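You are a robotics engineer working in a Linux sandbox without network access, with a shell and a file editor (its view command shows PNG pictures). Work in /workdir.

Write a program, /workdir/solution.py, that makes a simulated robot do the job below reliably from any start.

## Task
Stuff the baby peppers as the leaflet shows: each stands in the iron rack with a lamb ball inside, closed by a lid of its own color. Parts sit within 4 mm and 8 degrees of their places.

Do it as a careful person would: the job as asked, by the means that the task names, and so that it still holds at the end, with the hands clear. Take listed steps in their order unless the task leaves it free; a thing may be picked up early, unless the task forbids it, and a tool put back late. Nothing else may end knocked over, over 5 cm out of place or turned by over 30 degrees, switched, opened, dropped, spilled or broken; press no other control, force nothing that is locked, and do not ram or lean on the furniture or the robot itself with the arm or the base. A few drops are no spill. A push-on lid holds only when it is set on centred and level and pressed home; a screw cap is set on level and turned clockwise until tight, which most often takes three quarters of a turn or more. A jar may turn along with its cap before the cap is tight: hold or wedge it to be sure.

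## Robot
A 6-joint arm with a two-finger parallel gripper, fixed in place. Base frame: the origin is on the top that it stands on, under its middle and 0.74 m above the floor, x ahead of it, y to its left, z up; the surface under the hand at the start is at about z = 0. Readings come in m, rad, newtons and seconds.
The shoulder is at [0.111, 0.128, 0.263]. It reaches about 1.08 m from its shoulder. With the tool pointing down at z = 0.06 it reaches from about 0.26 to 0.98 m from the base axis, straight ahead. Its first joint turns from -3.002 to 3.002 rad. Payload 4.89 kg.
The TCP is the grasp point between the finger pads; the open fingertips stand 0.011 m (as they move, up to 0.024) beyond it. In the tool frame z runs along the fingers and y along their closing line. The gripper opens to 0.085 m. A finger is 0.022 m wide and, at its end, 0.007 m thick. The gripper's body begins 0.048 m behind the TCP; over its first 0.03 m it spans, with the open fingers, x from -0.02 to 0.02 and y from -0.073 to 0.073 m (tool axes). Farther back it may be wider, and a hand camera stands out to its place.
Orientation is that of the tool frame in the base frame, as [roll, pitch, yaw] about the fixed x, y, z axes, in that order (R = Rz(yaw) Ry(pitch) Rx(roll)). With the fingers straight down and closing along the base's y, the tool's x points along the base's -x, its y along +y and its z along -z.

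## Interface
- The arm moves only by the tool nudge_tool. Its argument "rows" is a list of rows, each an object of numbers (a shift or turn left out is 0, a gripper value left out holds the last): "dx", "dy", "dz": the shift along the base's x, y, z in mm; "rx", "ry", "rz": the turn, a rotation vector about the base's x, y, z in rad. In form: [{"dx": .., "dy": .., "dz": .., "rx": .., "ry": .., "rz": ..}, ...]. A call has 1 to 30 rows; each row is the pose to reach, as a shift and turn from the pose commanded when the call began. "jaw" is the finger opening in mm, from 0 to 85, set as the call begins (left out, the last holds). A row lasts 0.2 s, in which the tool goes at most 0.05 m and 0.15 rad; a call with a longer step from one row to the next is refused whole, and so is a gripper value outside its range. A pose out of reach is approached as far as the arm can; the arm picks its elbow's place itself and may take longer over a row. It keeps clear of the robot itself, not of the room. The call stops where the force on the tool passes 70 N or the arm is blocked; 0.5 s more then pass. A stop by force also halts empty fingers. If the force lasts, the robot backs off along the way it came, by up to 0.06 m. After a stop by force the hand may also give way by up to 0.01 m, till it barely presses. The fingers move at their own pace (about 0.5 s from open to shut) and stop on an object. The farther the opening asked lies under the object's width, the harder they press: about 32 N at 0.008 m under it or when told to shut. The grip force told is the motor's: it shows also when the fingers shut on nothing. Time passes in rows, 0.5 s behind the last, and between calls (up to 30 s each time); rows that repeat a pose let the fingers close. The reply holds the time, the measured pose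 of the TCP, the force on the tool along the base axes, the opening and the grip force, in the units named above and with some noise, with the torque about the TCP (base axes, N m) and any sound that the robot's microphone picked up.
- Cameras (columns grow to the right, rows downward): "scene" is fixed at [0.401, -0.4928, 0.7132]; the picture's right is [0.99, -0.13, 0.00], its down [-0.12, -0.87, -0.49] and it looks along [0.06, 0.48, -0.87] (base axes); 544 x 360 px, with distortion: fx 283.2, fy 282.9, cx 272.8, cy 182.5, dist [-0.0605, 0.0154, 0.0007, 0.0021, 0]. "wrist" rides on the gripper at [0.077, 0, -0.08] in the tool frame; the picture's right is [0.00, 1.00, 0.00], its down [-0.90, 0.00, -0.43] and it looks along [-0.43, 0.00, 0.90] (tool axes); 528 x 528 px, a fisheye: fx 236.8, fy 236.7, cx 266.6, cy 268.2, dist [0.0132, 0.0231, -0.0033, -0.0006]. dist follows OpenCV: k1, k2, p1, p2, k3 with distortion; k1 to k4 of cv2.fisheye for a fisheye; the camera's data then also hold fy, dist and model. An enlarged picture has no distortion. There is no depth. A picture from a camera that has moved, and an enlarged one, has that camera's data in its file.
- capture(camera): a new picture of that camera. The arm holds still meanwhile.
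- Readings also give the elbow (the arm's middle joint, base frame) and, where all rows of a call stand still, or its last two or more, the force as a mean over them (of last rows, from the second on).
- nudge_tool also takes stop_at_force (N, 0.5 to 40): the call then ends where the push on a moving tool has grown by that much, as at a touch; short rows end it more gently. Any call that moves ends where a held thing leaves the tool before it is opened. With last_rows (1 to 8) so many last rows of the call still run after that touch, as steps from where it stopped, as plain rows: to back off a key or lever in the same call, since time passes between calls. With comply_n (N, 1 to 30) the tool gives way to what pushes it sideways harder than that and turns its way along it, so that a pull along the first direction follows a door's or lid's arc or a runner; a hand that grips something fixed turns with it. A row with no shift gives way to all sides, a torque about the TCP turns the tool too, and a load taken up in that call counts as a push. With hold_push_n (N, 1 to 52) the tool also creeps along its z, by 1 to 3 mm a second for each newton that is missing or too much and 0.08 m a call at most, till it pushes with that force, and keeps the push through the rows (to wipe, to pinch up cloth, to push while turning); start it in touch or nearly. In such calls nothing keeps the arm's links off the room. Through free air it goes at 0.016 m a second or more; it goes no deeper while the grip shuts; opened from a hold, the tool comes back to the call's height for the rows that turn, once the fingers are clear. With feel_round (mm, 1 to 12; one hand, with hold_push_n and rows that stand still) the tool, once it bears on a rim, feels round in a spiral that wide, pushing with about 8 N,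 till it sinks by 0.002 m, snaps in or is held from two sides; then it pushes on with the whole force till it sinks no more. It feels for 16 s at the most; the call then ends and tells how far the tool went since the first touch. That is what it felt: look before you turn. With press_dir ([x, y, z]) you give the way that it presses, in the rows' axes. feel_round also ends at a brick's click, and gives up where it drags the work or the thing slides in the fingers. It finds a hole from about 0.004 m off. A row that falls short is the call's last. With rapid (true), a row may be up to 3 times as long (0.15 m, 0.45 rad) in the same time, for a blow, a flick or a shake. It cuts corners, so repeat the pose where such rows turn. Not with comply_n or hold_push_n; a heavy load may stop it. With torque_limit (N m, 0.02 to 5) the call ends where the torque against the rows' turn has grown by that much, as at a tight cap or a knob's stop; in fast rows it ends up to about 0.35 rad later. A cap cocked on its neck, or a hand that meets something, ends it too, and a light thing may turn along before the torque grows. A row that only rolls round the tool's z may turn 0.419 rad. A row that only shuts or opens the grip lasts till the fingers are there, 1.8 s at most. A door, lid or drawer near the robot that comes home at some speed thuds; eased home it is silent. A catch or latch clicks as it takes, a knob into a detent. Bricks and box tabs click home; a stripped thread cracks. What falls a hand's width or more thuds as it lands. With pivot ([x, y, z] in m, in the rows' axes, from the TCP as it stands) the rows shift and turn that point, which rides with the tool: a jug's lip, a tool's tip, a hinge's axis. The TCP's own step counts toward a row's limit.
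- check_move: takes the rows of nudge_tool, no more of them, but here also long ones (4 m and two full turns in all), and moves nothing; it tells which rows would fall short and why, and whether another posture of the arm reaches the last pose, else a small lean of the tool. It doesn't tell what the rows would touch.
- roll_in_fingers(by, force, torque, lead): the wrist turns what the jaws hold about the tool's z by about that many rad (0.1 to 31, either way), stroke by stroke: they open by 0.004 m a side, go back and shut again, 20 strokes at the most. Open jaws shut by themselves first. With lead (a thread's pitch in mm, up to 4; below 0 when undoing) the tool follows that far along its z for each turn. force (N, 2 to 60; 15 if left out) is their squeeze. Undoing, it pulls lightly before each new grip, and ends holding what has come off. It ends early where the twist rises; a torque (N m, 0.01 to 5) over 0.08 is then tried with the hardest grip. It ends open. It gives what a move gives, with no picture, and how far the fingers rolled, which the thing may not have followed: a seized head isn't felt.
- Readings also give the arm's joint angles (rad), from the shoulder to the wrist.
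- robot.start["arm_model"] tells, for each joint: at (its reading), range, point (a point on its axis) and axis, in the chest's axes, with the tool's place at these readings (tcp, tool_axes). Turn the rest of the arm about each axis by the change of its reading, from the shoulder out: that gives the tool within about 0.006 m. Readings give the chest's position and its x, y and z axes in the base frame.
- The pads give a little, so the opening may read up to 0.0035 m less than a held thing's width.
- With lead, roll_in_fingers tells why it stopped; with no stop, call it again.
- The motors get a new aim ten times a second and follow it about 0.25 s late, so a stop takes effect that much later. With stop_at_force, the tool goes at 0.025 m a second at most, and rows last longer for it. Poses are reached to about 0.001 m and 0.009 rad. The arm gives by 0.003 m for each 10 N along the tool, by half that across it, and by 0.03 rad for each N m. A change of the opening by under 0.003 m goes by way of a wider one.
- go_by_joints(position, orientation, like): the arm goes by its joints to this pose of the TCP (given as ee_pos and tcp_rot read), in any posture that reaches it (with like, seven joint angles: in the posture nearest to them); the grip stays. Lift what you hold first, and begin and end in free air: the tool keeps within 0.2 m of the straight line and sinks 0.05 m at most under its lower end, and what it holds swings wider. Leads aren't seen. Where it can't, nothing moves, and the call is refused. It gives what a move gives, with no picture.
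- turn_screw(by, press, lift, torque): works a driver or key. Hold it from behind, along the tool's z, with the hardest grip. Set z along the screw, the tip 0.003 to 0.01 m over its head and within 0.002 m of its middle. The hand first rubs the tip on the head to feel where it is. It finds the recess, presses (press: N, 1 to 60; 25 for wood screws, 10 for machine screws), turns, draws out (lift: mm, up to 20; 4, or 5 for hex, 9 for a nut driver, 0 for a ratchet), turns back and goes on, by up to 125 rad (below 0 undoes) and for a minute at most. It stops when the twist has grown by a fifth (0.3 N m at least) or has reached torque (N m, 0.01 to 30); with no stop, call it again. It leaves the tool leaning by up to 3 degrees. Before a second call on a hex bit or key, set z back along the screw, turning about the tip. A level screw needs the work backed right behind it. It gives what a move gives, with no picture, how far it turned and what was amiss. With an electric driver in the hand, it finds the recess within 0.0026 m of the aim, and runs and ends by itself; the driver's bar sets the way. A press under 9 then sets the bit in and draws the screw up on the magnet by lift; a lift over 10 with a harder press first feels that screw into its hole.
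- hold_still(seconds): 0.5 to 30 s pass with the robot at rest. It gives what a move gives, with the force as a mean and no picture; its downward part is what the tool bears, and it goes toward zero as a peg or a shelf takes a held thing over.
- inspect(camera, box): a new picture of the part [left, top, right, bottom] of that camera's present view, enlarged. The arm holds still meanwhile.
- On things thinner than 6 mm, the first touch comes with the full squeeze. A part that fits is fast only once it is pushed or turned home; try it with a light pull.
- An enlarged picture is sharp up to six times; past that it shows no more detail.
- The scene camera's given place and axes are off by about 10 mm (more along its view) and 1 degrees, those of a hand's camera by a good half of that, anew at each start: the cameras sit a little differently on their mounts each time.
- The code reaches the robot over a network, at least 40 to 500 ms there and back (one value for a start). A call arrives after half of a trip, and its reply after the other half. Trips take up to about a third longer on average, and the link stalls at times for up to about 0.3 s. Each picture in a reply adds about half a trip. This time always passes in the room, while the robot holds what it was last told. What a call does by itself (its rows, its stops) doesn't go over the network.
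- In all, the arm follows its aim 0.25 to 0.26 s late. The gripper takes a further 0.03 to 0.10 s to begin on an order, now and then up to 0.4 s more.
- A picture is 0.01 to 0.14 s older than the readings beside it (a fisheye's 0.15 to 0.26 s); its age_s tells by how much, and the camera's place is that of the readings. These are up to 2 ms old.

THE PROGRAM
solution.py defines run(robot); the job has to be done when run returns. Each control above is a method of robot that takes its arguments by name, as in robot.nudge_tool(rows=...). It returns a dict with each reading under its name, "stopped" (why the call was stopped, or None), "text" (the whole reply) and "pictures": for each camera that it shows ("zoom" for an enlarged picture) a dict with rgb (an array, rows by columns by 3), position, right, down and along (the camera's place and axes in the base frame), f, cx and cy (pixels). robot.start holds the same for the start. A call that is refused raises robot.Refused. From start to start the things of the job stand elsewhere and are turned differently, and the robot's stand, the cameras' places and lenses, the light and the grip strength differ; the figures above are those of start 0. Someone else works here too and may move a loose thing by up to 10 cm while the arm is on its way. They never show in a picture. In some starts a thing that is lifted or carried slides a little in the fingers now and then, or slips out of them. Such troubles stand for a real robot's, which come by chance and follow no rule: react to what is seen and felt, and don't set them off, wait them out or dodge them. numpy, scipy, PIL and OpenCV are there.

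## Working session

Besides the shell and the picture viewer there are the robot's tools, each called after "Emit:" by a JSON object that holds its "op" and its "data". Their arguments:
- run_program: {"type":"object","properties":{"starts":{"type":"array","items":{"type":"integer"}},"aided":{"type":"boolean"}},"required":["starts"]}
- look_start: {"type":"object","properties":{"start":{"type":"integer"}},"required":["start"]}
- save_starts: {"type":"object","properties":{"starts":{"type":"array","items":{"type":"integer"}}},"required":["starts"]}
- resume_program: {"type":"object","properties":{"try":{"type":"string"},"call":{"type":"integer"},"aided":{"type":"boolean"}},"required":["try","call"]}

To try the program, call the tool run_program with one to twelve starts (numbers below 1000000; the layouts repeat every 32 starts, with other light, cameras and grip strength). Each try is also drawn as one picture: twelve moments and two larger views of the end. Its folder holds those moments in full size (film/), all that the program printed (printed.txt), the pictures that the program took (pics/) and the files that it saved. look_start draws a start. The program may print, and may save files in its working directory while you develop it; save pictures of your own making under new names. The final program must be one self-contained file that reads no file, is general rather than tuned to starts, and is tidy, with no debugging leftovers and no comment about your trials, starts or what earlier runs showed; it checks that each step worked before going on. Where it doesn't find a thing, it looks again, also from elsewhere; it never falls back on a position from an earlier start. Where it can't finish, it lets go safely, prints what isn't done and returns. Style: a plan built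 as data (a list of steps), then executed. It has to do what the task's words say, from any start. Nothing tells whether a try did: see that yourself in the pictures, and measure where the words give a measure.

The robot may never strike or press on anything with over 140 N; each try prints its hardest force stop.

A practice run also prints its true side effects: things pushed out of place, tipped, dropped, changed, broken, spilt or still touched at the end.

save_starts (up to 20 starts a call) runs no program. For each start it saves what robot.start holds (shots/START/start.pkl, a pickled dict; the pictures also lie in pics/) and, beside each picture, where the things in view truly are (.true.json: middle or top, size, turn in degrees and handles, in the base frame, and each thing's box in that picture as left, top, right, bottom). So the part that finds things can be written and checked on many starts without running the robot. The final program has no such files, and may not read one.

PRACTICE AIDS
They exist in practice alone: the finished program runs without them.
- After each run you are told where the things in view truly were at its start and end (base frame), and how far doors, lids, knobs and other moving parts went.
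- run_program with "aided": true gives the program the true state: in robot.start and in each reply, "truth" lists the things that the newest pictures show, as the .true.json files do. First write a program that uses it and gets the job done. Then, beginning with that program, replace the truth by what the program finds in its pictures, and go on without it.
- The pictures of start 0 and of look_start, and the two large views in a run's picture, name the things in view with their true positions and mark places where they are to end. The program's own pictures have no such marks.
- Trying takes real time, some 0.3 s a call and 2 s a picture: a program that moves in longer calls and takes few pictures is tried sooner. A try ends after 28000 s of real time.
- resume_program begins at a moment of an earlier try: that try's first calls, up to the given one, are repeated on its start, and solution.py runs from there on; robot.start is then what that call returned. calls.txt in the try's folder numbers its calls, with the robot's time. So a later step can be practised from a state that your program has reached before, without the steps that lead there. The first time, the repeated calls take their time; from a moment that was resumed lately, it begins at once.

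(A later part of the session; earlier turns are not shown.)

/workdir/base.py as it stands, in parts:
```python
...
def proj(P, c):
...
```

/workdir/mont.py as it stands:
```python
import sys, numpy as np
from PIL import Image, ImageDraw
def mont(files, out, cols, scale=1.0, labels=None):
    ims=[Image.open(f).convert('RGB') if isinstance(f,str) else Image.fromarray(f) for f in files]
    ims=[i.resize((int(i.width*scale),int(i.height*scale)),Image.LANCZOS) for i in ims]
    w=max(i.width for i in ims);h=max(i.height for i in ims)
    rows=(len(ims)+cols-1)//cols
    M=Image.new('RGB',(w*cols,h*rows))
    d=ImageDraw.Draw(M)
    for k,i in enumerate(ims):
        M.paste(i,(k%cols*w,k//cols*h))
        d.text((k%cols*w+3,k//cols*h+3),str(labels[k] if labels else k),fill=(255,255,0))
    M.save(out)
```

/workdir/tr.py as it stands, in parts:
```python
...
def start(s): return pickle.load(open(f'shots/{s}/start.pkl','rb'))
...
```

Emit:
{"op": "run_program", "data": {"starts": [32,33,34,35,36,37,38,39,40,41,42,43], "aided": true}}

```text
start 32: the program ran to its end; ended at 31 s after 24 calls; force stops 0; side effects: none; picture: runs/009_start32/film.png
truly, at the start (base frame, m): iron pepper rack middle [0.562, -0.223, 0.016], turned -45.0 degrees; red baby pepper middle [0.403, -0.106, 0.026], turned -45.0 degrees; lamb ball middle [0.643, -0.095, 0.02], turned 130.0 degrees; red pepper lid middle [0.844, -0.351, 0.02], turned 142.0 degrees; yellow baby pepper middle [0.503, 0.124, 0.026], turned 30.0 degrees; lamb ball middle [0.684, -0.144, 0.02], turned -180.0 degrees; yellow pepper lid middle [0.497, -0.46, 0.02], turned -163.0 degrees; green baby pepper middle [0.201, -0.117, 0.026], turned -67.0 degrees; lamb ball middle [0.726, -0.193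, 0.02], turned -130.0 degrees; green pepper lid middle [0.774, -0.39, 0.02], turned -46.0 degrees; green baby pepper middle [0.503, -0.027, 0.026], turned -139.0 degrees; lamb ball middle [0.561, 0.065, 0.016], turned -43.0 degrees; green pepper lid middle [0.725, -0.336, 0.02], turned -46.0 degrees; yellow baby pepper middle [0.299, -0.158, 0.026], turned -31.0 degrees; lamb ball middle [0.724, -0.11, 0.02], turned -30.0 degrees; yellow pepper lid middle [0.786, -0.259, 0.02], turned -22.0 degrees
truly, at the end (base frame, m): iron pepper rack middle [0.562, -0.223, 0.016], turned -45.0 degrees; red baby pepper middle [0.403, -0.106, 0.026], turned -45.0 degrees; lamb ball middle [0.643, -0.095, 0.02], turned 130.0 degrees; red pepper lid middle [0.844, -0.351, 0.02], turned 142.0 degrees; yellow baby pepper middle [0.503, 0.124, 0.026], turned 30.0 degrees; lamb ball middle [0.684, -0.144, 0.02], turned -180.0 degrees; yellow pepper lid middle [0.497, -0.46, 0.02], turned -163.0 degrees; green baby pepper middle [0.201, -0.117, 0.026], turned -67.0 degrees; lamb ball middle [0.726, -0.193, 0.02], turned -130.0 degrees; green pepper lid middle [0.774, -0.39, 0.02], turned -46.0 degrees; green baby pepper middle [0.503, -0.027, 0.026], turned -139.0 degrees; lamb ball middle [0.561, 0.065, 0.016], turned -43.0 degrees; green pepper lid middle [0.725, -0.336, 0.02], turned -46.0 degrees; yellow baby pepper middle [0.299, -0.158, 0.026], turned -31.0 degrees; lamb ball middle [0.724, -0.11, 0.02], turned -30.0 degrees; yellow pepper lid middle [0.786, -0.259, 0.02], turned -22.0 degrees

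start 33: the program ran to its end; ended at 44 s after 24 calls; force stops 0; side effects: none; picture: runs/009_start33/film.png
truly, at the start (base frame, m): iron pepper rack middle [0.292, 0.617, 0.016], turned 46.0 degrees; red baby pepper middle [0.124, 0.527, 0.026], turned 148.0 degrees; lamb ball middle [0.146, 0.689, 0.02], turned -135.0 degrees; red pepper lid middle [0.415, 0.919, 0.02], turned -136.0 degrees; yellow baby pepper middle [0.001, 0.572, 0.026], turned 164.0 degrees; lamb ball middle [0.192, 0.735, 0.02], turned -85.0 degrees; yellow pepper lid middle [0.558, 0.547, 0.02], turned 28.0 degrees; green baby pepper middle [0.151, 0.314, 0.026], turned 158.0 degrees; lamb ball middle [0.303, 0.8, 0.016], turned -43.0 degrees; green pepper lid middle [0.464, 0.866, 0.02], turned 153.0 degrees; green baby pepper middle [0.042, 0.655, 0.026], turned 68.0 degrees; lamb ball middle [0.11, 0.726, 0.02], turned 15.0 degrees; green pepper lid middle [0.412, 0.759, 0.02], turned 39.0 degrees; yellow baby pepper middle [0.337, 0.401, 0.026], turned 172.0 degrees; lamb ball middle [0.189, 0.818, 0.02], turned 91.0 degrees; yellow pepper lid middle [0.352, 0.854, 0.02], turned 89.0 degrees
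truly, at the end (base frame, m): iron pepper rack middle [0.292, 0.617, 0.016], turned 46.0 degrees; red baby pepper middle [0.124, 0.527, 0.026], turned 148.0 degrees; lamb ball middle [0.146, 0.689, 0.02], turned -135.0 degrees; red pepper lid middle [0.415, 0.919, 0.02], turned -136.0 degrees; yellow baby pepper middle [0.001, 0.572, 0.026], turned 164.0 degrees; lamb ball middle [0.192, 0.735, 0.02], turned -85.0 degrees; green baby pepper middle [0.151, 0.314, 0.026], turned 158.0 degrees; lamb ball middle [0.303, 0.8, 0.016], turned -43.0 degrees; green pepper lid middle [0.464, 0.866, 0.02], turned 153.0 degrees; green baby pepper middle [0.042, 0.655, 0.026], turned 68.0 degrees; lamb ball middle [0.11, 0.726, 0.02], turned 15.0 degrees; green pepper lid middle [0.412, 0.759, 0.02], turned 39.0 degrees; yellow baby pepper middle [0.337, 0.401, 0.026], turned 172.0 degrees; lamb ball middle [0.189, 0.818, 0.02], turned 91.0 degrees; yellow pepper lid middle [0.352, 0.854, 0.02], turned 89.0 degrees; red baby pepper middle [0.054, 0.434, 0.026], turned 39.0 degrees

start 34: the program ran to its end; ended at 33 s after 24 calls; force stops 0; side effects: none; picture: runs/009_start34/film.png
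truly, at the start (base frame, m): iron pepper rack middle [0.555, 0.24, 0.016], turned 0.0 degrees; red baby pepper middle [0.368, 0.198, 0.026], turned 173.0 degrees; lamb ball middle [0.406, 0.366, 0.016], turned 114.0 degrees; red pepper lid middle [0.836, 0.381, 0.02], turned -161.0 degrees; yellow baby pepper middle [0.266, 0.383, 0.026], turned -156.0 degrees; lamb ball middle [0.555, 0.384, 0.02], turned -130.0 degrees; yellow pepper lid middle [0.689, 0.077, 0.02], turned -145.0 degrees; green baby pepper middle [0.253, 0.144, 0.026], turned -135.0 degrees; lamb ball middle [0.63, 0.405, 0.02], turned 126.0 degrees; green pepper lid middle [0.823, 0.245, 0.02], turned -63.0 degrees; green baby pepper middle [0.364, 0.32, 0.026], turned -64.0 degrees; lamb ball middle [0.491, 0.436, 0.02], turned -30.0 degrees; green pepper lid middle [0.743, 0.196, 0.02], turned -167.0 degrees; yellow baby pepper middle [0.46, 0.093, 0.026], turned 62.0 degrees; lamb ball middle [0.555, 0.436, 0.02], turned 20.0 degrees; yellow pepper lid middle [0.737, 0.309, 0.02], turned 24.0 degrees
truly, at the end (base frame, m): iron pepper rack middle [0.555, 0.24, 0.016], turned 0.0 degrees; red baby pepper middle [0.368, 0.198, 0.026], turned 173.0 degrees; lamb ball middle [0.406, 0.366, 0.016], turned 114.0 degrees; red pepper lid middle [0.836, 0.381, 0.02], turned -161.0 degrees; yellow baby pepper middle [0.266, 0.383, 0.026], turned -156.0 degrees; lamb ball middle [0.555, 0.384, 0.02], turned -130.0 degrees; yellow pepper lid middle [0.689, 0.077, 0.02], turned -145.0 degrees; green baby pepper middle [0.253, 0.144, 0.026], turned -135.0 degrees; lamb ball middle [0.63, 0.405, 0.02], turned 126.0 degrees; green pepper lid middle [0.823, 0.245, 0.02], turned -63.0 degrees; green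 baby pepper middle [0.364, 0.32, 0.026], turned -64.0 degrees; lamb ball middle [0.491, 0.436, 0.02], turned -30.0 degrees; green pepper lid middle [0.743, 0.196, 0.02], turned -167.0 degrees; yellow baby pepper middle [0.46, 0.093, 0.026], turned 62.0 degrees; lamb ball middle [0.555, 0.436, 0.02], turned 20.0 degrees; yellow pepper lid middle [0.737, 0.309, 0.02], turned 24.0 degrees

start 35: the program ran to its end; ended at 30 s after 24 calls; force stops 0; side effects: none; picture: runs/009_start35/film.png
truly, at the start (base frame, m): iron pepper rack middle [0.562, -0.223, 0.016], turned -45.0 degrees; red baby pepper middle [0.412, -0.097, 0.026], turned 145.0 degrees; lamb ball middle [0.576, -0.029, 0.016], turned 68.0 degrees; red pepper lid middle [0.843, -0.335, 0.02], turned 123.0 degrees; yellow baby pepper middle [0.585, 0.111, 0.026], turned -151.0 degrees; lamb ball middle [0.669, -0.138, 0.02], turned -178.0 degrees; yellow pepper lid middle [0.392, -0.425, 0.02], turned 79.0 degrees; green baby pepper middle [0.249, -0.091, 0.026], turned -73.0 degrees; lamb ball middle [0.712, -0.185, 0.02], turned -128.0 degrees; green pepper lid middle [0.778, -0.393, 0.02], turned -119.0 degrees; green baby pepper middle [0.478, -0.029, 0.026], turned -153.0 degrees; lamb ball middle [0.528, 0.042, 0.016], turned -156.0 degrees; green pepper lid middle [0.709, -0.354, 0.02], turned -64.0 degrees; yellow baby pepper middle [0.354, -0.221, 0.026], turned 24.0 degrees; lamb ball middle [0.686, -0.067, 0.02], turned 29.0 degrees; yellow pepper lid middle [0.825, -0.234, 0.02], turned -38.0 degrees
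truly, at the end (base frame, m): iron pepper rack middle [0.562, -0.223, 0.016], turned -45.0 degrees; red baby pepper middle [0.412, -0.097, 0.026], turned 145.0 degrees; lamb ball middle [0.576, -0.029, 0.016], turned 68.0 degrees; red pepper lid middle [0.843, -0.335, 0.02], turned 123.0 degrees; yellow baby pepper middle [0.585, 0.111, 0.026], turned -151.0 degrees; lamb ball middle [0.669, -0.138, 0.02], turned -178.0 degrees; yellow pepper lid middle [0.392, -0.425, 0.02], turned 79.0 degrees; green baby pepper middle [0.249, -0.091, 0.026], turned -73.0 degrees; lamb ball middle [0.712, -0.185, 0.02], turned -128.0 degrees; green pepper lid middle [0.778, -0.393, 0.02], turned -119.0 degrees; green baby pepper middle [0.478, -0.029, 0.026], turned -153.0 degrees; lamb ball middle [0.528, 0.042, 0.016], turned -156.0 degrees; green pepper lid middle [0.709, -0.354, 0.02], turned -64.0 degrees; yellow baby pepper middle [0.354, -0.221, 0.026], turned 24.0 degrees; lamb ball middle [0.686, -0.067, 0.02], turned 29.0 degrees; yellow pepper lid middle [0.825, -0.234, 0.02], turned -38.0 degrees

start 36: the program ran to its end; ended at 42 s after 24 calls; force stops 0; side effects: none; picture: runs/009_start36/film.png
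truly, at the start (base frame, m): iron pepper rack middle [0.315, 0.598, 0.016], turned 44.0 degrees; red baby pepper middle [0.117, 0.538, 0.026], turned 134.0 degrees; lamb ball middle [0.138, 0.677, 0.02], turned -141.0 degrees; red pepper lid middle [0.402, 0.918, 0.02], turned 139.0 degrees; yellow baby pepper middle [0.022, 0.52, 0.026], turned -100.0 degrees; lamb ball middle [0.188, 0.717, 0.02], turned -91.0 degrees; yellow pepper lid middle [0.565, 0.539, 0.02], turned -7.0 degrees; green baby pepper middle [0.383, 0.359, 0.026], turned -129.0 degrees; lamb ball middle [0.237, 0.758, 0.02], turned -41.0 degrees; green pepper lid middle [0.486, 0.7, 0.02], turned 5.0 degrees; green baby pepper middle [0.034, 0.648, 0.026], turned 88.0 degrees; lamb ball middle [0.105, 0.717, 0.02], turned 9.0 degrees; green pepper lid middle [0.428, 0.81, 0.02], turned 34.0 degrees; yellow baby pepper middle [0.149, 0.429, 0.026], turned 155.0 degrees; lamb ball middle [0.155, 0.758, 0.02], turned 59.0 degrees; yellow pepper lid middle [0.352, 0.836, 0.02], turned -37.0 degrees
truly, at the end (base frame, m): iron pepper rack middle [0.315, 0.598, 0.016], turned 44.0 degrees; red baby pepper middle [0.117, 0.538, 0.026], turned 134.0 degrees; lamb ball middle [0.138, 0.677, 0.02], turned -141.0 degrees; red pepper lid middle [0.402, 0.918, 0.02], turned 139.0 degrees; yellow baby pepper middle [0.022, 0.52, 0.026], turned -100.0 degrees; lamb ball middle [0.188, 0.717, 0.02], turned -91.0 degrees; lamb ball middle [0.237, 0.758, 0.02], turned -41.0 degrees; green pepper lid middle [0.486, 0.7, 0.02], turned 5.0 degrees; green baby pepper middle [0.034, 0.648, 0.026], turned 88.0 degrees; lamb ball middle [0.105, 0.717, 0.02], turned 9.0 degrees; green pepper lid middle [0.428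, 0.81, 0.02], turned 34.0 degrees; yellow baby pepper middle [0.149, 0.429, 0.026], turned 155.0 degrees; lamb ball middle [0.155, 0.758, 0.02], turned 59.0 degrees; yellow pepper lid middle [0.352, 0.836, 0.02], turned -37.0 degrees; red baby pepper middle [0.069, 0.399, 0.026], turned 58.0 degrees; lamb ball middle [0.247, 0.875, 0.016], turned -4.0 degrees

start 37: the program ran to its end; ended at 35 s after 24 calls; force stops 0; side effects: none; picture: runs/009_start37/film.png
truly, at the start (base frame, m): iron pepper rack middle [0.633, -0.293, 0.016], turned -45.0 degrees; red baby pepper middle [0.486, -0.176, 0.026], turned -79.0 degrees; lamb ball middle [0.682, -0.156, 0.02], turned 61.0 degrees; red pepper lid middle [0.933, -0.32, 0.02], turned -138.0 degrees; yellow baby pepper middle [0.635, 0.042, 0.026], turned -151.0 degrees; lamb ball middle [0.735, -0.192, 0.02], turned -175.0 degrees; yellow pepper lid middle [0.653, -0.54, 0.02], turned -177.0 degrees; green baby pepper middle [0.371, -0.25, 0.026], turned 56.0 degrees; lamb ball middle [0.78, -0.237, 0.02], turned -125.0 degrees; green pepper lid middle [0.783, -0.45, 0.02], turned -1.0 degrees; green baby pepper middle [0.534, -0.076, 0.026], turned -1.0 degrees; lamb ball middle [0.726, -0.11, 0.02], turned -75.0 degrees; green pepper lid middle [0.879, -0.399, 0.02], turned 149.0 degrees; yellow baby pepper middle [0.491, -0.399, 0.026], turned 158.0 degrees; lamb ball middle [0.771, -0.155, 0.02], turned -25.0 degrees; yellow pepper lid middle [0.862, -0.279, 0.02], turned -97.0 degrees
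truly, at the end (base frame, m): iron pepper rack middle [0.633, -0.293, 0.016], turned -45.0 degrees; red baby pepper middle [0.486, -0.176, 0.026], turned -79.0 degrees; lamb ball middle [0.682, -0.156, 0.02], turned 61.0 degrees; red pepper lid middle [0.933, -0.32, 0.02], turned -138.0 degrees; yellow baby pepper middle [0.635, 0.042, 0.026], turned -151.0 degrees; lamb ball middle [0.735, -0.192, 0.02], turned -175.0 degrees; yellow pepper lid middle [0.653, -0.54, 0.02], turned -177.0 degrees; green baby pepper middle [0.371, -0.25, 0.026], turned 56.0 degrees; lamb ball middle [0.78, -0.237, 0.02], turned -125.0 degrees; green pepper lid middle [0.783, -0.45, 0.02], turned -1.0 degrees; green baby pepper middle [0.534, -0.076, 0.026], turned -1.0 degrees; lamb ball middle [0.726, -0.11, 0.02], turned -75.0 degrees; green pepper lid middle [0.879, -0.399, 0.02], turned 149.0 degrees; yellow baby pepper middle [0.491, -0.399, 0.026], turned 158.0 degrees; lamb ball middle [0.771, -0.155, 0.02], turned -25.0 degrees; yellow pepper lid middle [0.862, -0.279, 0.02], turned -97.0 degrees

start 38: the program ran to its end; ended at 33 s after 24 calls; force stops 0; side effects: none; picture: runs/009_start38/film.png
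truly, at the start (base frame, m): iron pepper rack middle [0.552, 0.207, 0.016], turned 4.0 degrees; red baby pepper middle [0.352, 0.28, 0.026], turned 70.0 degrees; lamb ball middle [0.506, 0.375, 0.02], turned 174.0 degrees; red pepper lid middle [0.839, 0.422, 0.02], turned 148.0 degrees; yellow baby pepper middle [0.311, 0.497, 0.026], turned -160.0 degrees; lamb ball middle [0.57, 0.369, 0.02], turned -136.0 degrees; yellow pepper lid middle [0.765, 0.178, 0.02], turned 166.0 degrees; green baby pepper middle [0.219, 0.176, 0.026], turned 106.0 degrees; lamb ball middle [0.634, 0.362, 0.02], turned -86.0 degrees; green pepper lid middle [0.846, 0.202, 0.02], turned 161.0 degrees; green baby pepper middle [0.344, 0.378, 0.026], turned -81.0 degrees; lamb ball middle [0.429, 0.456, 0.016], turned 14.0 degrees; green pepper lid middle [0.772, 0.289, 0.02], turned -22.0 degrees; yellow baby pepper middle [0.354, 0.113, 0.026], turned 173.0 degrees; lamb ball middle [0.575, 0.421, 0.02], turned 14.0 degrees; yellow pepper lid middle [0.746, 0.376, 0.02], turned -40.0 degrees
truly, at the end (base frame, m): iron pepper rack middle [0.552, 0.207, 0.016], turned 4.0 degrees; red baby pepper middle [0.352, 0.28, 0.026], turned 70.0 degrees; lamb ball middle [0.506, 0.375, 0.02], turned 174.0 degrees; red pepper lid middle [0.839, 0.422, 0.02], turned 148.0 degrees; yellow baby pepper middle [0.311, 0.497, 0.026], turned -160.0 degrees; lamb ball middle [0.57, 0.369, 0.02], turned -136.0 degrees; yellow pepper lid middle [0.765, 0.178, 0.02], turned 166.0 degrees; green baby pepper middle [0.219, 0.176, 0.026], turned 106.0 degrees; lamb ball middle [0.634, 0.362, 0.02], turned -86.0 degrees; green pepper lid middle [0.846, 0.202, 0.02], turned 161.0 degrees; green baby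 pepper middle [0.344, 0.378, 0.026], turned -81.0 degrees; lamb ball middle [0.429, 0.456, 0.016], turned 14.0 degrees; green pepper lid middle [0.772, 0.289, 0.02], turned -22.0 degrees; yellow baby pepper middle [0.354, 0.113, 0.026], turned 173.0 degrees; lamb ball middle [0.575, 0.421, 0.02], turned 14.0 degrees; yellow pepper lid middle [0.746, 0.376, 0.02], turned -40.0 degrees

start 39: the program ran to its end; ended at 30 s after 24 calls; force stops 0; side effects: none; picture: runs/009_start39/film.png
truly, at the start (base frame, m): iron pepper rack middle [0.609, 0.241, 0.016], turned -1.0 degrees; red baby pepper middle [0.396, 0.193, 0.026], turned 173.0 degrees; lamb ball middle [0.529, 0.383, 0.02], turned 177.0 degrees; red pepper lid middle [0.882, 0.375, 0.02], turned -25.0 degrees; yellow baby pepper middle [0.313, 0.361, 0.026], turned -145.0 degrees; lamb ball middle [0.599, 0.366, 0.02], turned 177.0 degrees; yellow pepper lid middle [0.8, 0.137, 0.02], turned -116.0 degrees; green baby pepper middle [0.526, -0.017, 0.026], turned 82.0 degrees; lamb ball middle [0.656, 0.376, 0.02], turned -83.0 degrees; green pepper lid middle [0.878, 0.278, 0.02], turned -87.0 degrees; green baby pepper middle [0.422, 0.422, 0.026], turned -73.0 degrees; lamb ball middle [0.531, 0.435, 0.02], turned -33.0 degrees; green pepper lid middle [0.796, 0.257, 0.02], turned -18.0 degrees; yellow baby pepper middle [0.593, 0.099, 0.026], turned -174.0 degrees; lamb ball middle [0.595, 0.431, 0.02], turned 17.0 degrees; yellow pepper lid middle [0.757, 0.384, 0.02], turned -142.0 degrees
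truly, at the end (base frame, m): iron pepper rack middle [0.609, 0.241, 0.016], turned -1.0 degrees; red baby pepper middle [0.396, 0.193, 0.026], turned 173.0 degrees; lamb ball middle [0.529, 0.383, 0.02], turned 177.0 degrees; red pepper lid middle [0.882, 0.375, 0.02], turned -25.0 degrees; yellow baby pepper middle [0.313, 0.361, 0.026], turned -145.0 degrees; lamb ball middle [0.599, 0.366, 0.02], turned 177.0 degrees; yellow pepper lid middle [0.8, 0.137, 0.02], turned -116.0 degrees; green baby pepper middle [0.526, -0.017, 0.026], turned 82.0 degrees; lamb ball middle [0.656, 0.376, 0.02], turned -83.0 degrees; green pepper lid middle [0.878, 0.278, 0.02], turned -87.0 degrees; green baby pepper middle [0.422, 0.422, 0.026], turned -73.0 degrees; lamb ball middle [0.531, 0.435, 0.02], turned -33.0 degrees; green pepper lid middle [0.796, 0.257, 0.02], turned -18.0 degrees; yellow baby pepper middle [0.593, 0.099, 0.026], turned -174.0 degrees; lamb ball middle [0.595, 0.431, 0.02], turned 17.0 degrees; yellow pepper lid middle [0.757, 0.384, 0.02], turned -142.0 degrees

start 40: the program ran to its end; ended at 30 s after 24 calls; force stops 0; side effects: none; picture: runs/009_start40/film.png
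truly, at the start (base frame, m): iron pepper rack middle [0.633, -0.293, 0.016], turned -45.0 degrees; red baby pepper middle [0.529, -0.134, 0.026], turned 27.0 degrees; lamb ball middle [0.689, -0.146, 0.02], turned 135.0 degrees; red pepper lid middle [0.963, -0.358, 0.02], turned -6.0 degrees; yellow baby pepper middle [0.677, 0.087, 0.026], turned -47.0 degrees; lamb ball middle [0.735, -0.192, 0.02], turned -175.0 degrees; yellow pepper lid middle [0.733, -0.487, 0.02], turned -169.0 degrees; green baby pepper middle [0.344, -0.184, 0.026], turned -74.0 degrees; lamb ball middle [0.78, -0.237, 0.02], turned -125.0 degrees; green pepper lid middle [0.857, -0.452, 0.02], turned -98.0 degrees; green baby pepper middle [0.644, -0.066, 0.026], turned 98.0 degrees; lamb ball middle [0.725, -0.088, 0.021], turned 18.0 degrees; green pepper lid middle [0.794, -0.398, 0.02], turned 64.0 degrees; yellow baby pepper middle [0.466, -0.181, 0.026], turned -53.0 degrees; lamb ball middle [0.771, -0.155, 0.02], turned -25.0 degrees; yellow pepper lid middle [0.902, -0.278, 0.02], turned 61.0 degrees
truly, at the end (base frame, m): iron pepper rack middle [0.633, -0.293, 0.016], turned -45.0 degrees; red baby pepper middle [0.529, -0.134, 0.026], turned 27.0 degrees; lamb ball middle [0.689, -0.146, 0.02], turned 135.0 degrees; red pepper lid middle [0.963, -0.358, 0.02], turned -6.0 degrees; yellow baby pepper middle [0.677, 0.087, 0.026], turned -47.0 degrees; lamb ball middle [0.735, -0.192, 0.02], turned -175.0 degrees; yellow pepper lid middle [0.733, -0.487, 0.02], turned -169.0 degrees; green baby pepper middle [0.344, -0.184, 0.026], turned -74.0 degrees; lamb ball middle [0.78, -0.237, 0.02], turned -125.0 degrees; green pepper lid middle [0.857, -0.452, 0.02], turned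 -98.0 degrees; green baby pepper middle [0.644, -0.066, 0.026], turned 98.0 degrees; lamb ball middle [0.725, -0.088, 0.021], turned 18.0 degrees; green pepper lid middle [0.794, -0.398, 0.02], turned 64.0 degrees; yellow baby pepper middle [0.466, -0.181, 0.026], turned -53.0 degrees; lamb ball middle [0.771, -0.155, 0.02], turned -25.0 degrees; yellow pepper lid middle [0.902, -0.278, 0.02], turned 61.0 degrees

start 41: the program ran to its end; ended at 32 s after 24 calls; force stops 0; side effects: none; picture: runs/009_start41/film.png
truly, at the start (base frame, m): iron pepper rack middle [0.555, 0.24, 0.016], turned 0.0 degrees; red baby pepper middle [0.363, 0.224, 0.026], turned -33.0 degrees; lamb ball middle [0.466, 0.372, 0.02], turned -175.0 degrees; red pepper lid middle [0.732, 0.489, 0.02], turned -148.0 degrees; yellow baby pepper middle [0.264, 0.412, 0.026], turned -53.0 degrees; lamb ball middle [0.529, 0.378, 0.02], turned -125.0 degrees; yellow pepper lid middle [0.673, 0.065, 0.02], turned 11.0 degrees; green baby pepper middle [0.296, -0.015, 0.026], turned 61.0 degrees; lamb ball middle [0.593, 0.383, 0.02], turned -75.0 degrees; green pepper lid middle [0.741, 0.172, 0.02], turned 132.0 degrees; green baby pepper middle [0.362, 0.341, 0.026], turned -62.0 degrees; lamb ball middle [0.375, 0.43, 0.016], turned -29.0 degrees; green pepper lid middle [0.744, 0.287, 0.02], turned -125.0 degrees; yellow baby pepper middle [0.348, 0.125, 0.026], turned -50.0 degrees; lamb ball middle [0.494, 0.44, 0.02], turned 151.0 degrees; yellow pepper lid middle [0.708, 0.374, 0.02], turned -125.0 degrees
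truly, at the end (base frame, m): iron pepper rack middle [0.555, 0.24, 0.016], turned 0.0 degrees; red baby pepper middle [0.363, 0.224, 0.026], turned -33.0 degrees; lamb ball middle [0.466, 0.372, 0.02], turned -175.0 degrees; red pepper lid middle [0.732, 0.489, 0.02], turned -148.0 degrees; yellow baby pepper middle [0.264, 0.412, 0.026], turned -53.0 degrees; lamb ball middle [0.529, 0.378, 0.02], turned -125.0 degrees; yellow pepper lid middle [0.673, 0.065, 0.02], turned 11.0 degrees; green baby pepper middle [0.296, -0.015, 0.026], turned 61.0 degrees; lamb ball middle [0.593, 0.383, 0.02], turned -75.0 degrees; green pepper lid middle [0.741, 0.172, 0.02], turned 132.0 degrees; green baby pepper middle [0.362, 0.341, 0.026], turned -62.0 degrees; lamb ball middle [0.375, 0.43, 0.016], turned -29.0 degrees; green pepper lid middle [0.744, 0.287, 0.02], turned -125.0 degrees; yellow baby pepper middle [0.348, 0.125, 0.026], turned -50.0 degrees; lamb ball middle [0.494, 0.44, 0.02], turned 151.0 degrees; yellow pepper lid middle [0.708, 0.374, 0.02], turned -125.0 degrees

start 42: the program ran to its end; ended at 32 s after 24 calls; force stops 0; side effects: none; picture: runs/009_start42/film.png
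truly, at the start (base frame, m): iron pepper rack middle [0.548, -0.239, 0.016], turned -41.0 degrees; red baby pepper middle [0.447, -0.078, 0.026], turned 139.0 degrees; lamb ball middle [0.638, -0.046, 0.02], turned -156.0 degrees; red pepper lid middle [0.908, -0.283, 0.02], turned 46.0 degrees; yellow baby pepper middle [0.54, 0.092, 0.026], turned 178.0 degrees; lamb ball middle [0.667, -0.127, 0.02], turned -177.0 degrees; yellow pepper lid middle [0.642, -0.413, 0.02], turned -162.0 degrees; green baby pepper middle [0.197, -0.093, 0.026], turned -161.0 degrees; lamb ball middle [0.711, -0.174, 0.02], turned -127.0 degrees; green pepper lid middle [0.796, -0.414, 0.02], turned -135.0 degrees; green baby pepper middle [0.524, -0.014, 0.026], turned -111.0 degrees; lamb ball middle [0.603, 0.048, 0.016], turned 63.0 degrees; green pepper lid middle [0.729, -0.357, 0.02], turned -78.0 degrees; yellow baby pepper middle [0.364, -0.152, 0.026], turned -66.0 degrees; lamb ball middle [0.705, -0.092, 0.02], turned -27.0 degrees; yellow pepper lid middle [0.822, -0.206, 0.02], turned -20.0 degrees
truly, at the end (base frame, m): iron pepper rack middle [0.548, -0.239, 0.016], turned -41.0 degrees; red baby pepper middle [0.447, -0.078, 0.026], turned 139.0 degrees; lamb ball middle [0.638, -0.046, 0.02], turned -156.0 degrees; red pepper lid middle [0.908, -0.283, 0.02], turned 46.0 degrees; yellow baby pepper middle [0.54, 0.092, 0.026], turned 178.0 degrees; lamb ball middle [0.667, -0.127, 0.02], turned -177.0 degrees; yellow pepper lid middle [0.642, -0.413, 0.02], turned -162.0 degrees; green baby pepper middle [0.197, -0.093, 0.026], turned -161.0 degrees; lamb ball middle [0.711, -0.174, 0.02], turned -127.0 degrees; green pepper lid middle [0.796, -0.414,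 0.02], turned -135.0 degrees; green baby pepper middle [0.524, -0.014, 0.026], turned -111.0 degrees; lamb ball middle [0.603, 0.048, 0.016], turned 63.0 degrees; green pepper lid middle [0.729, -0.357, 0.02], turned -78.0 degrees; yellow baby pepper middle [0.364, -0.152, 0.026], turned -66.0 degrees; lamb ball middle [0.705, -0.092, 0.02], turned -27.0 degrees; yellow pepper lid middle [0.822, -0.206, 0.02], turned -20.0 degrees

start 43: the program ran to its end; ended at 34 s after 24 calls; force stops 0; side effects: none; picture: runs/009_start43/film.png
truly, at the start (base frame, m): iron pepper rack middle [0.293, 0.633, 0.016], turned 45.0 degrees; red baby pepper middle [0.172, 0.459, 0.026], turned -146.0 degrees; lamb ball middle [0.146, 0.689, 0.02], turned -135.0 degrees; red pepper lid middle [0.448, 0.871, 0.02], turned 86.0 degrees; yellow baby pepper middle [-0.005, 0.531, 0.026], turned 179.0 degrees; lamb ball middle [0.192, 0.716, 0.02], turned 51.0 degrees; yellow pepper lid middle [0.568, 0.623, 0.02], turned -162.0 degrees; green baby pepper middle [0.317, 0.359, 0.026], turned 162.0 degrees; lamb ball middle [0.254, 0.789, 0.02], turned -7.0 degrees; green pepper lid middle [0.497, 0.793, 0.02], turned -143.0 degrees; green baby pepper middle [0.076, 0.612, 0.026], turned 180.0 degrees; lamb ball middle [0.088, 0.724, 0.02], turned -19.0 degrees; green pepper lid middle [0.449, 0.739, 0.02], turned -42.0 degrees; yellow baby pepper middle [0.205, 0.382, 0.026], turned 155.0 degrees; lamb ball middle [0.155, 0.771, 0.02], turned 65.0 degrees; yellow pepper lid middle [0.385, 0.813, 0.02], turned 55.0 degrees
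truly, at the end (base frame, m): iron pepper rack middle [0.293, 0.633, 0.016], turned 45.0 degrees; red baby pepper middle [0.172, 0.459, 0.026], turned -146.0 degrees; lamb ball middle [0.146, 0.689, 0.02], turned -135.0 degrees; red pepper lid middle [0.448, 0.871, 0.02], turned 86.0 degrees; yellow baby pepper middle [-0.005, 0.531, 0.026], turned 179.0 degrees; lamb ball middle [0.192, 0.716, 0.02], turned 51.0 degrees; yellow pepper lid middle [0.568, 0.623, 0.02], turned -162.0 degrees; green baby pepper middle [0.317, 0.359, 0.026], turned 162.0 degrees; lamb ball middle [0.254, 0.789, 0.02], turned -7.0 degrees; green pepper lid middle [0.497, 0.793, 0.02], turned -143.0 degrees; green baby pepper middle [0.076, 0.612, 0.026], turned 180.0 degrees; lamb ball middle [0.088, 0.724, 0.02], turned -19.0 degrees; green pepper lid middle [0.449, 0.739, 0.02], turned -42.0 degrees; yellow baby pepper middle [0.205, 0.382, 0.026], turned 155.0 degrees; lamb ball middle [0.155, 0.771, 0.02], turned 65.0 degrees; yellow pepper lid middle [0.385, 0.813, 0.02], turned 55.0 degrees
```

```bash
cd /workdir; ls runs; python3 -c "
from mont import *
import glob,pickle
f=sorted(glob.glob('runs/*start[34]?/log.pkl'))
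L=[pickle.load(open(x,'rb')) for x in f]
mont([[e[3]['rgb'] for e in l if e[0]=='leaflet'][0] for l in L]+[e[3]['rgb'] for e in L[0][:6]]+[e[3]['rgb'] for e in L[1][:6]],'v/a.png',6,0.5)
"
```

```text
002_start1
004_start5
005_start5
006_start5
007_start5
008_start10
009_start32
009_start33
009_start34
009_start35
009_start36
009_start37
009_start38
009_start39
009_start40
009_start41
009_start42
009_start43
```

View /workdir/v/a.png

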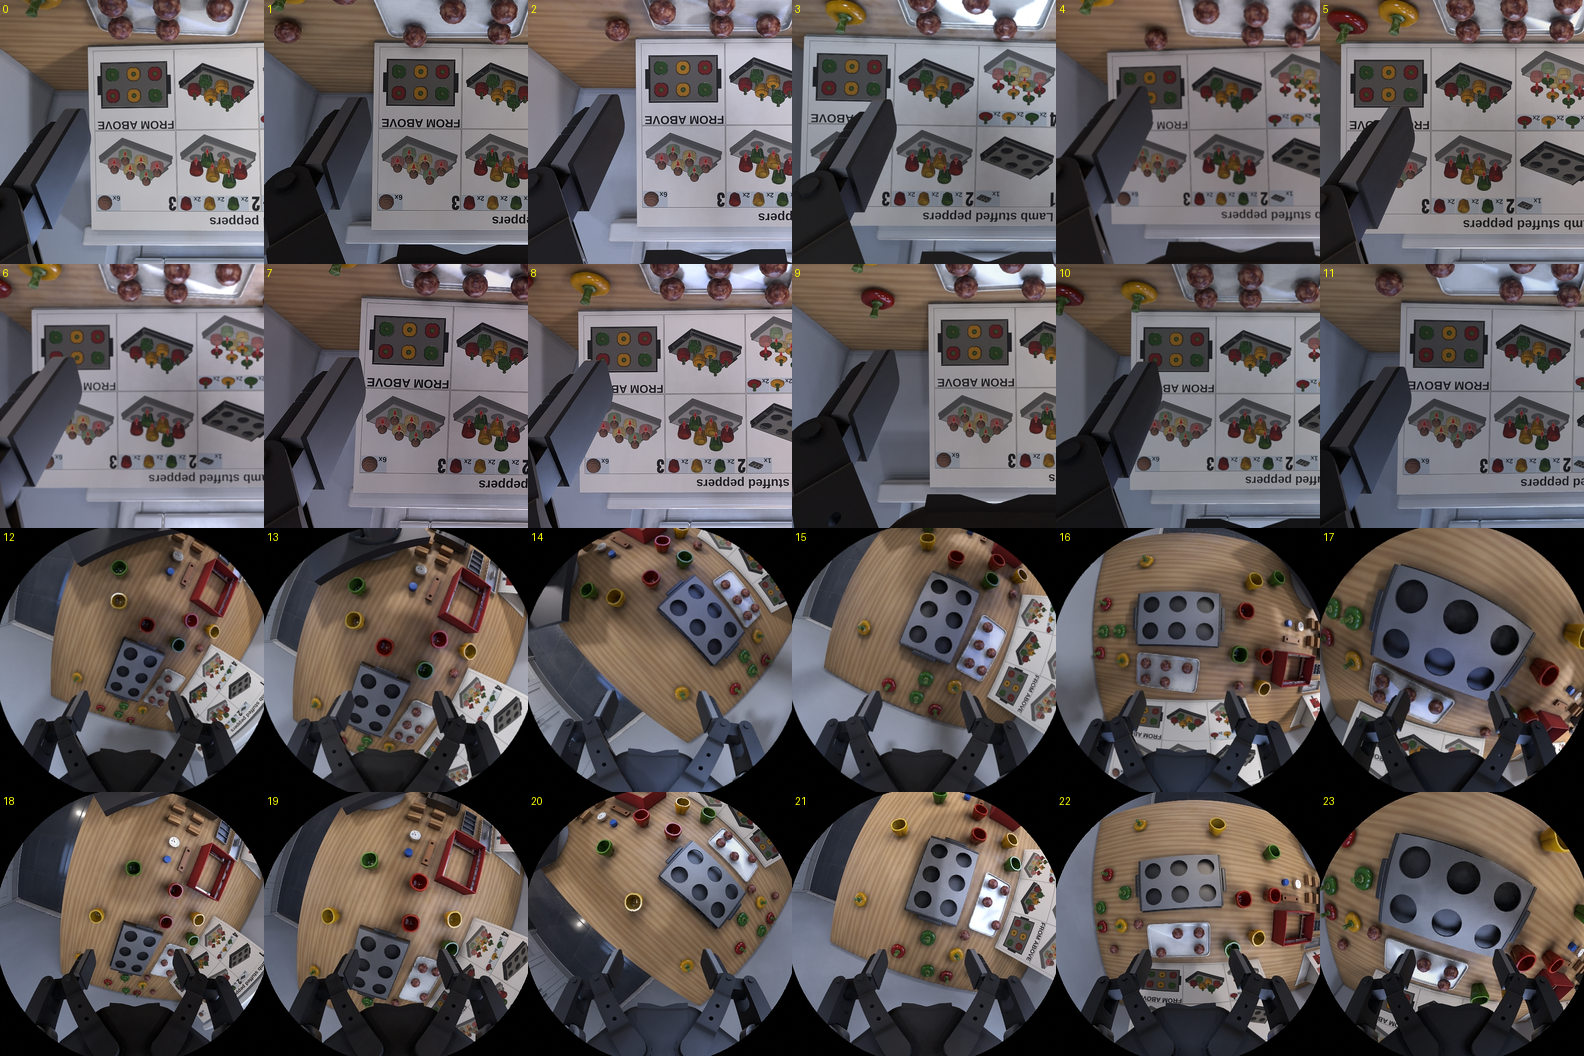

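```bash
cd /workdir; cat > t4.py <<'E'
from base import *
import glob
from mont import mont
f=sorted(glob.glob('runs/009_start*/log.pkl'))
ims=[]
W=np.full((800,800,3),255,np.uint8)
for x in f:
    L=pickle.load(open(x,'rb')); T=L[-1][1]
    for tag,p,R,c in L[1:5]:
        g=np.log(cv2.GaussianBlur(c['rgb'].astype(np.float32),(0,0),0.7)+8)
        m=g[...,0]+g[...,2]-2*g[...,1]; w=g[...,0]-g[...,2]
        for t in T:
            n=t['name']; P=np.array(t['centre'])
            if 'lid' in n: pts=P+[[0.016*np.cos(a),0.016*np.sin(a),-0.008] for a in range(6)]
            elif 'rack' in n: pts=P+[[0,0,0.016],[0.02,0,0.016],[0,0.02,0.016]]
            else: pts=P+[[0.007*np.cos(a),0.007*np.sin(a),0] for a in range(6)]
            col=(0,0,255) if 'red' in n else (0,160,0) if 'green' in n else (0,200,230) if 'yellow' in n else (200,0,200) if 'ball' in n else (0,0,0)
            S=[(pts,col)]
            if 'rack' in n:
                a=np.radians(t['yaw']); S.append((np.array([[P[0]+u*np.cos(a)+v*np.sin(a),P[1]+u*np.sin(a)-v*np.cos(a),0] for u in np.linspace(-.1,.1,10) for v in (0.1,0.28)]),(255,120,0)))
            for pts,col in S:
              for u,v in proj(pts,c).round().astype(int):
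                if 0<v<320 and np.hypot(u-264,v-264)<255: cv2.circle(W,(int(400+m[v,u]*150),int(600-w[v,u]*200)),1,col,-1)
    c=L[4][3]
    g=np.log(cv2.GaussianBlur(c['rgb'].astype(np.float32),(0,0),0.7)+8); m=g[...,0]+g[...,2]-2*g[...,1]
    ims.append(np.dstack([128+m*200,128-m*200,(g[...,0]-g[...,2])*200+50]).clip(0,255).astype(np.uint8)[:400])
for k in range(0,800,75): W[::4,(k+25)]=128
for k in range(0,800,100): W[k,::4]=128
W[:,400]=0;W[600]=0
M=np.hstack([W[...,::-1],np.vstack([ims[1],ims[6]])])
cv2.imwrite('v/a.png',M[...,::-1])
E
python3 t4.py
```

```text
(no output)
```

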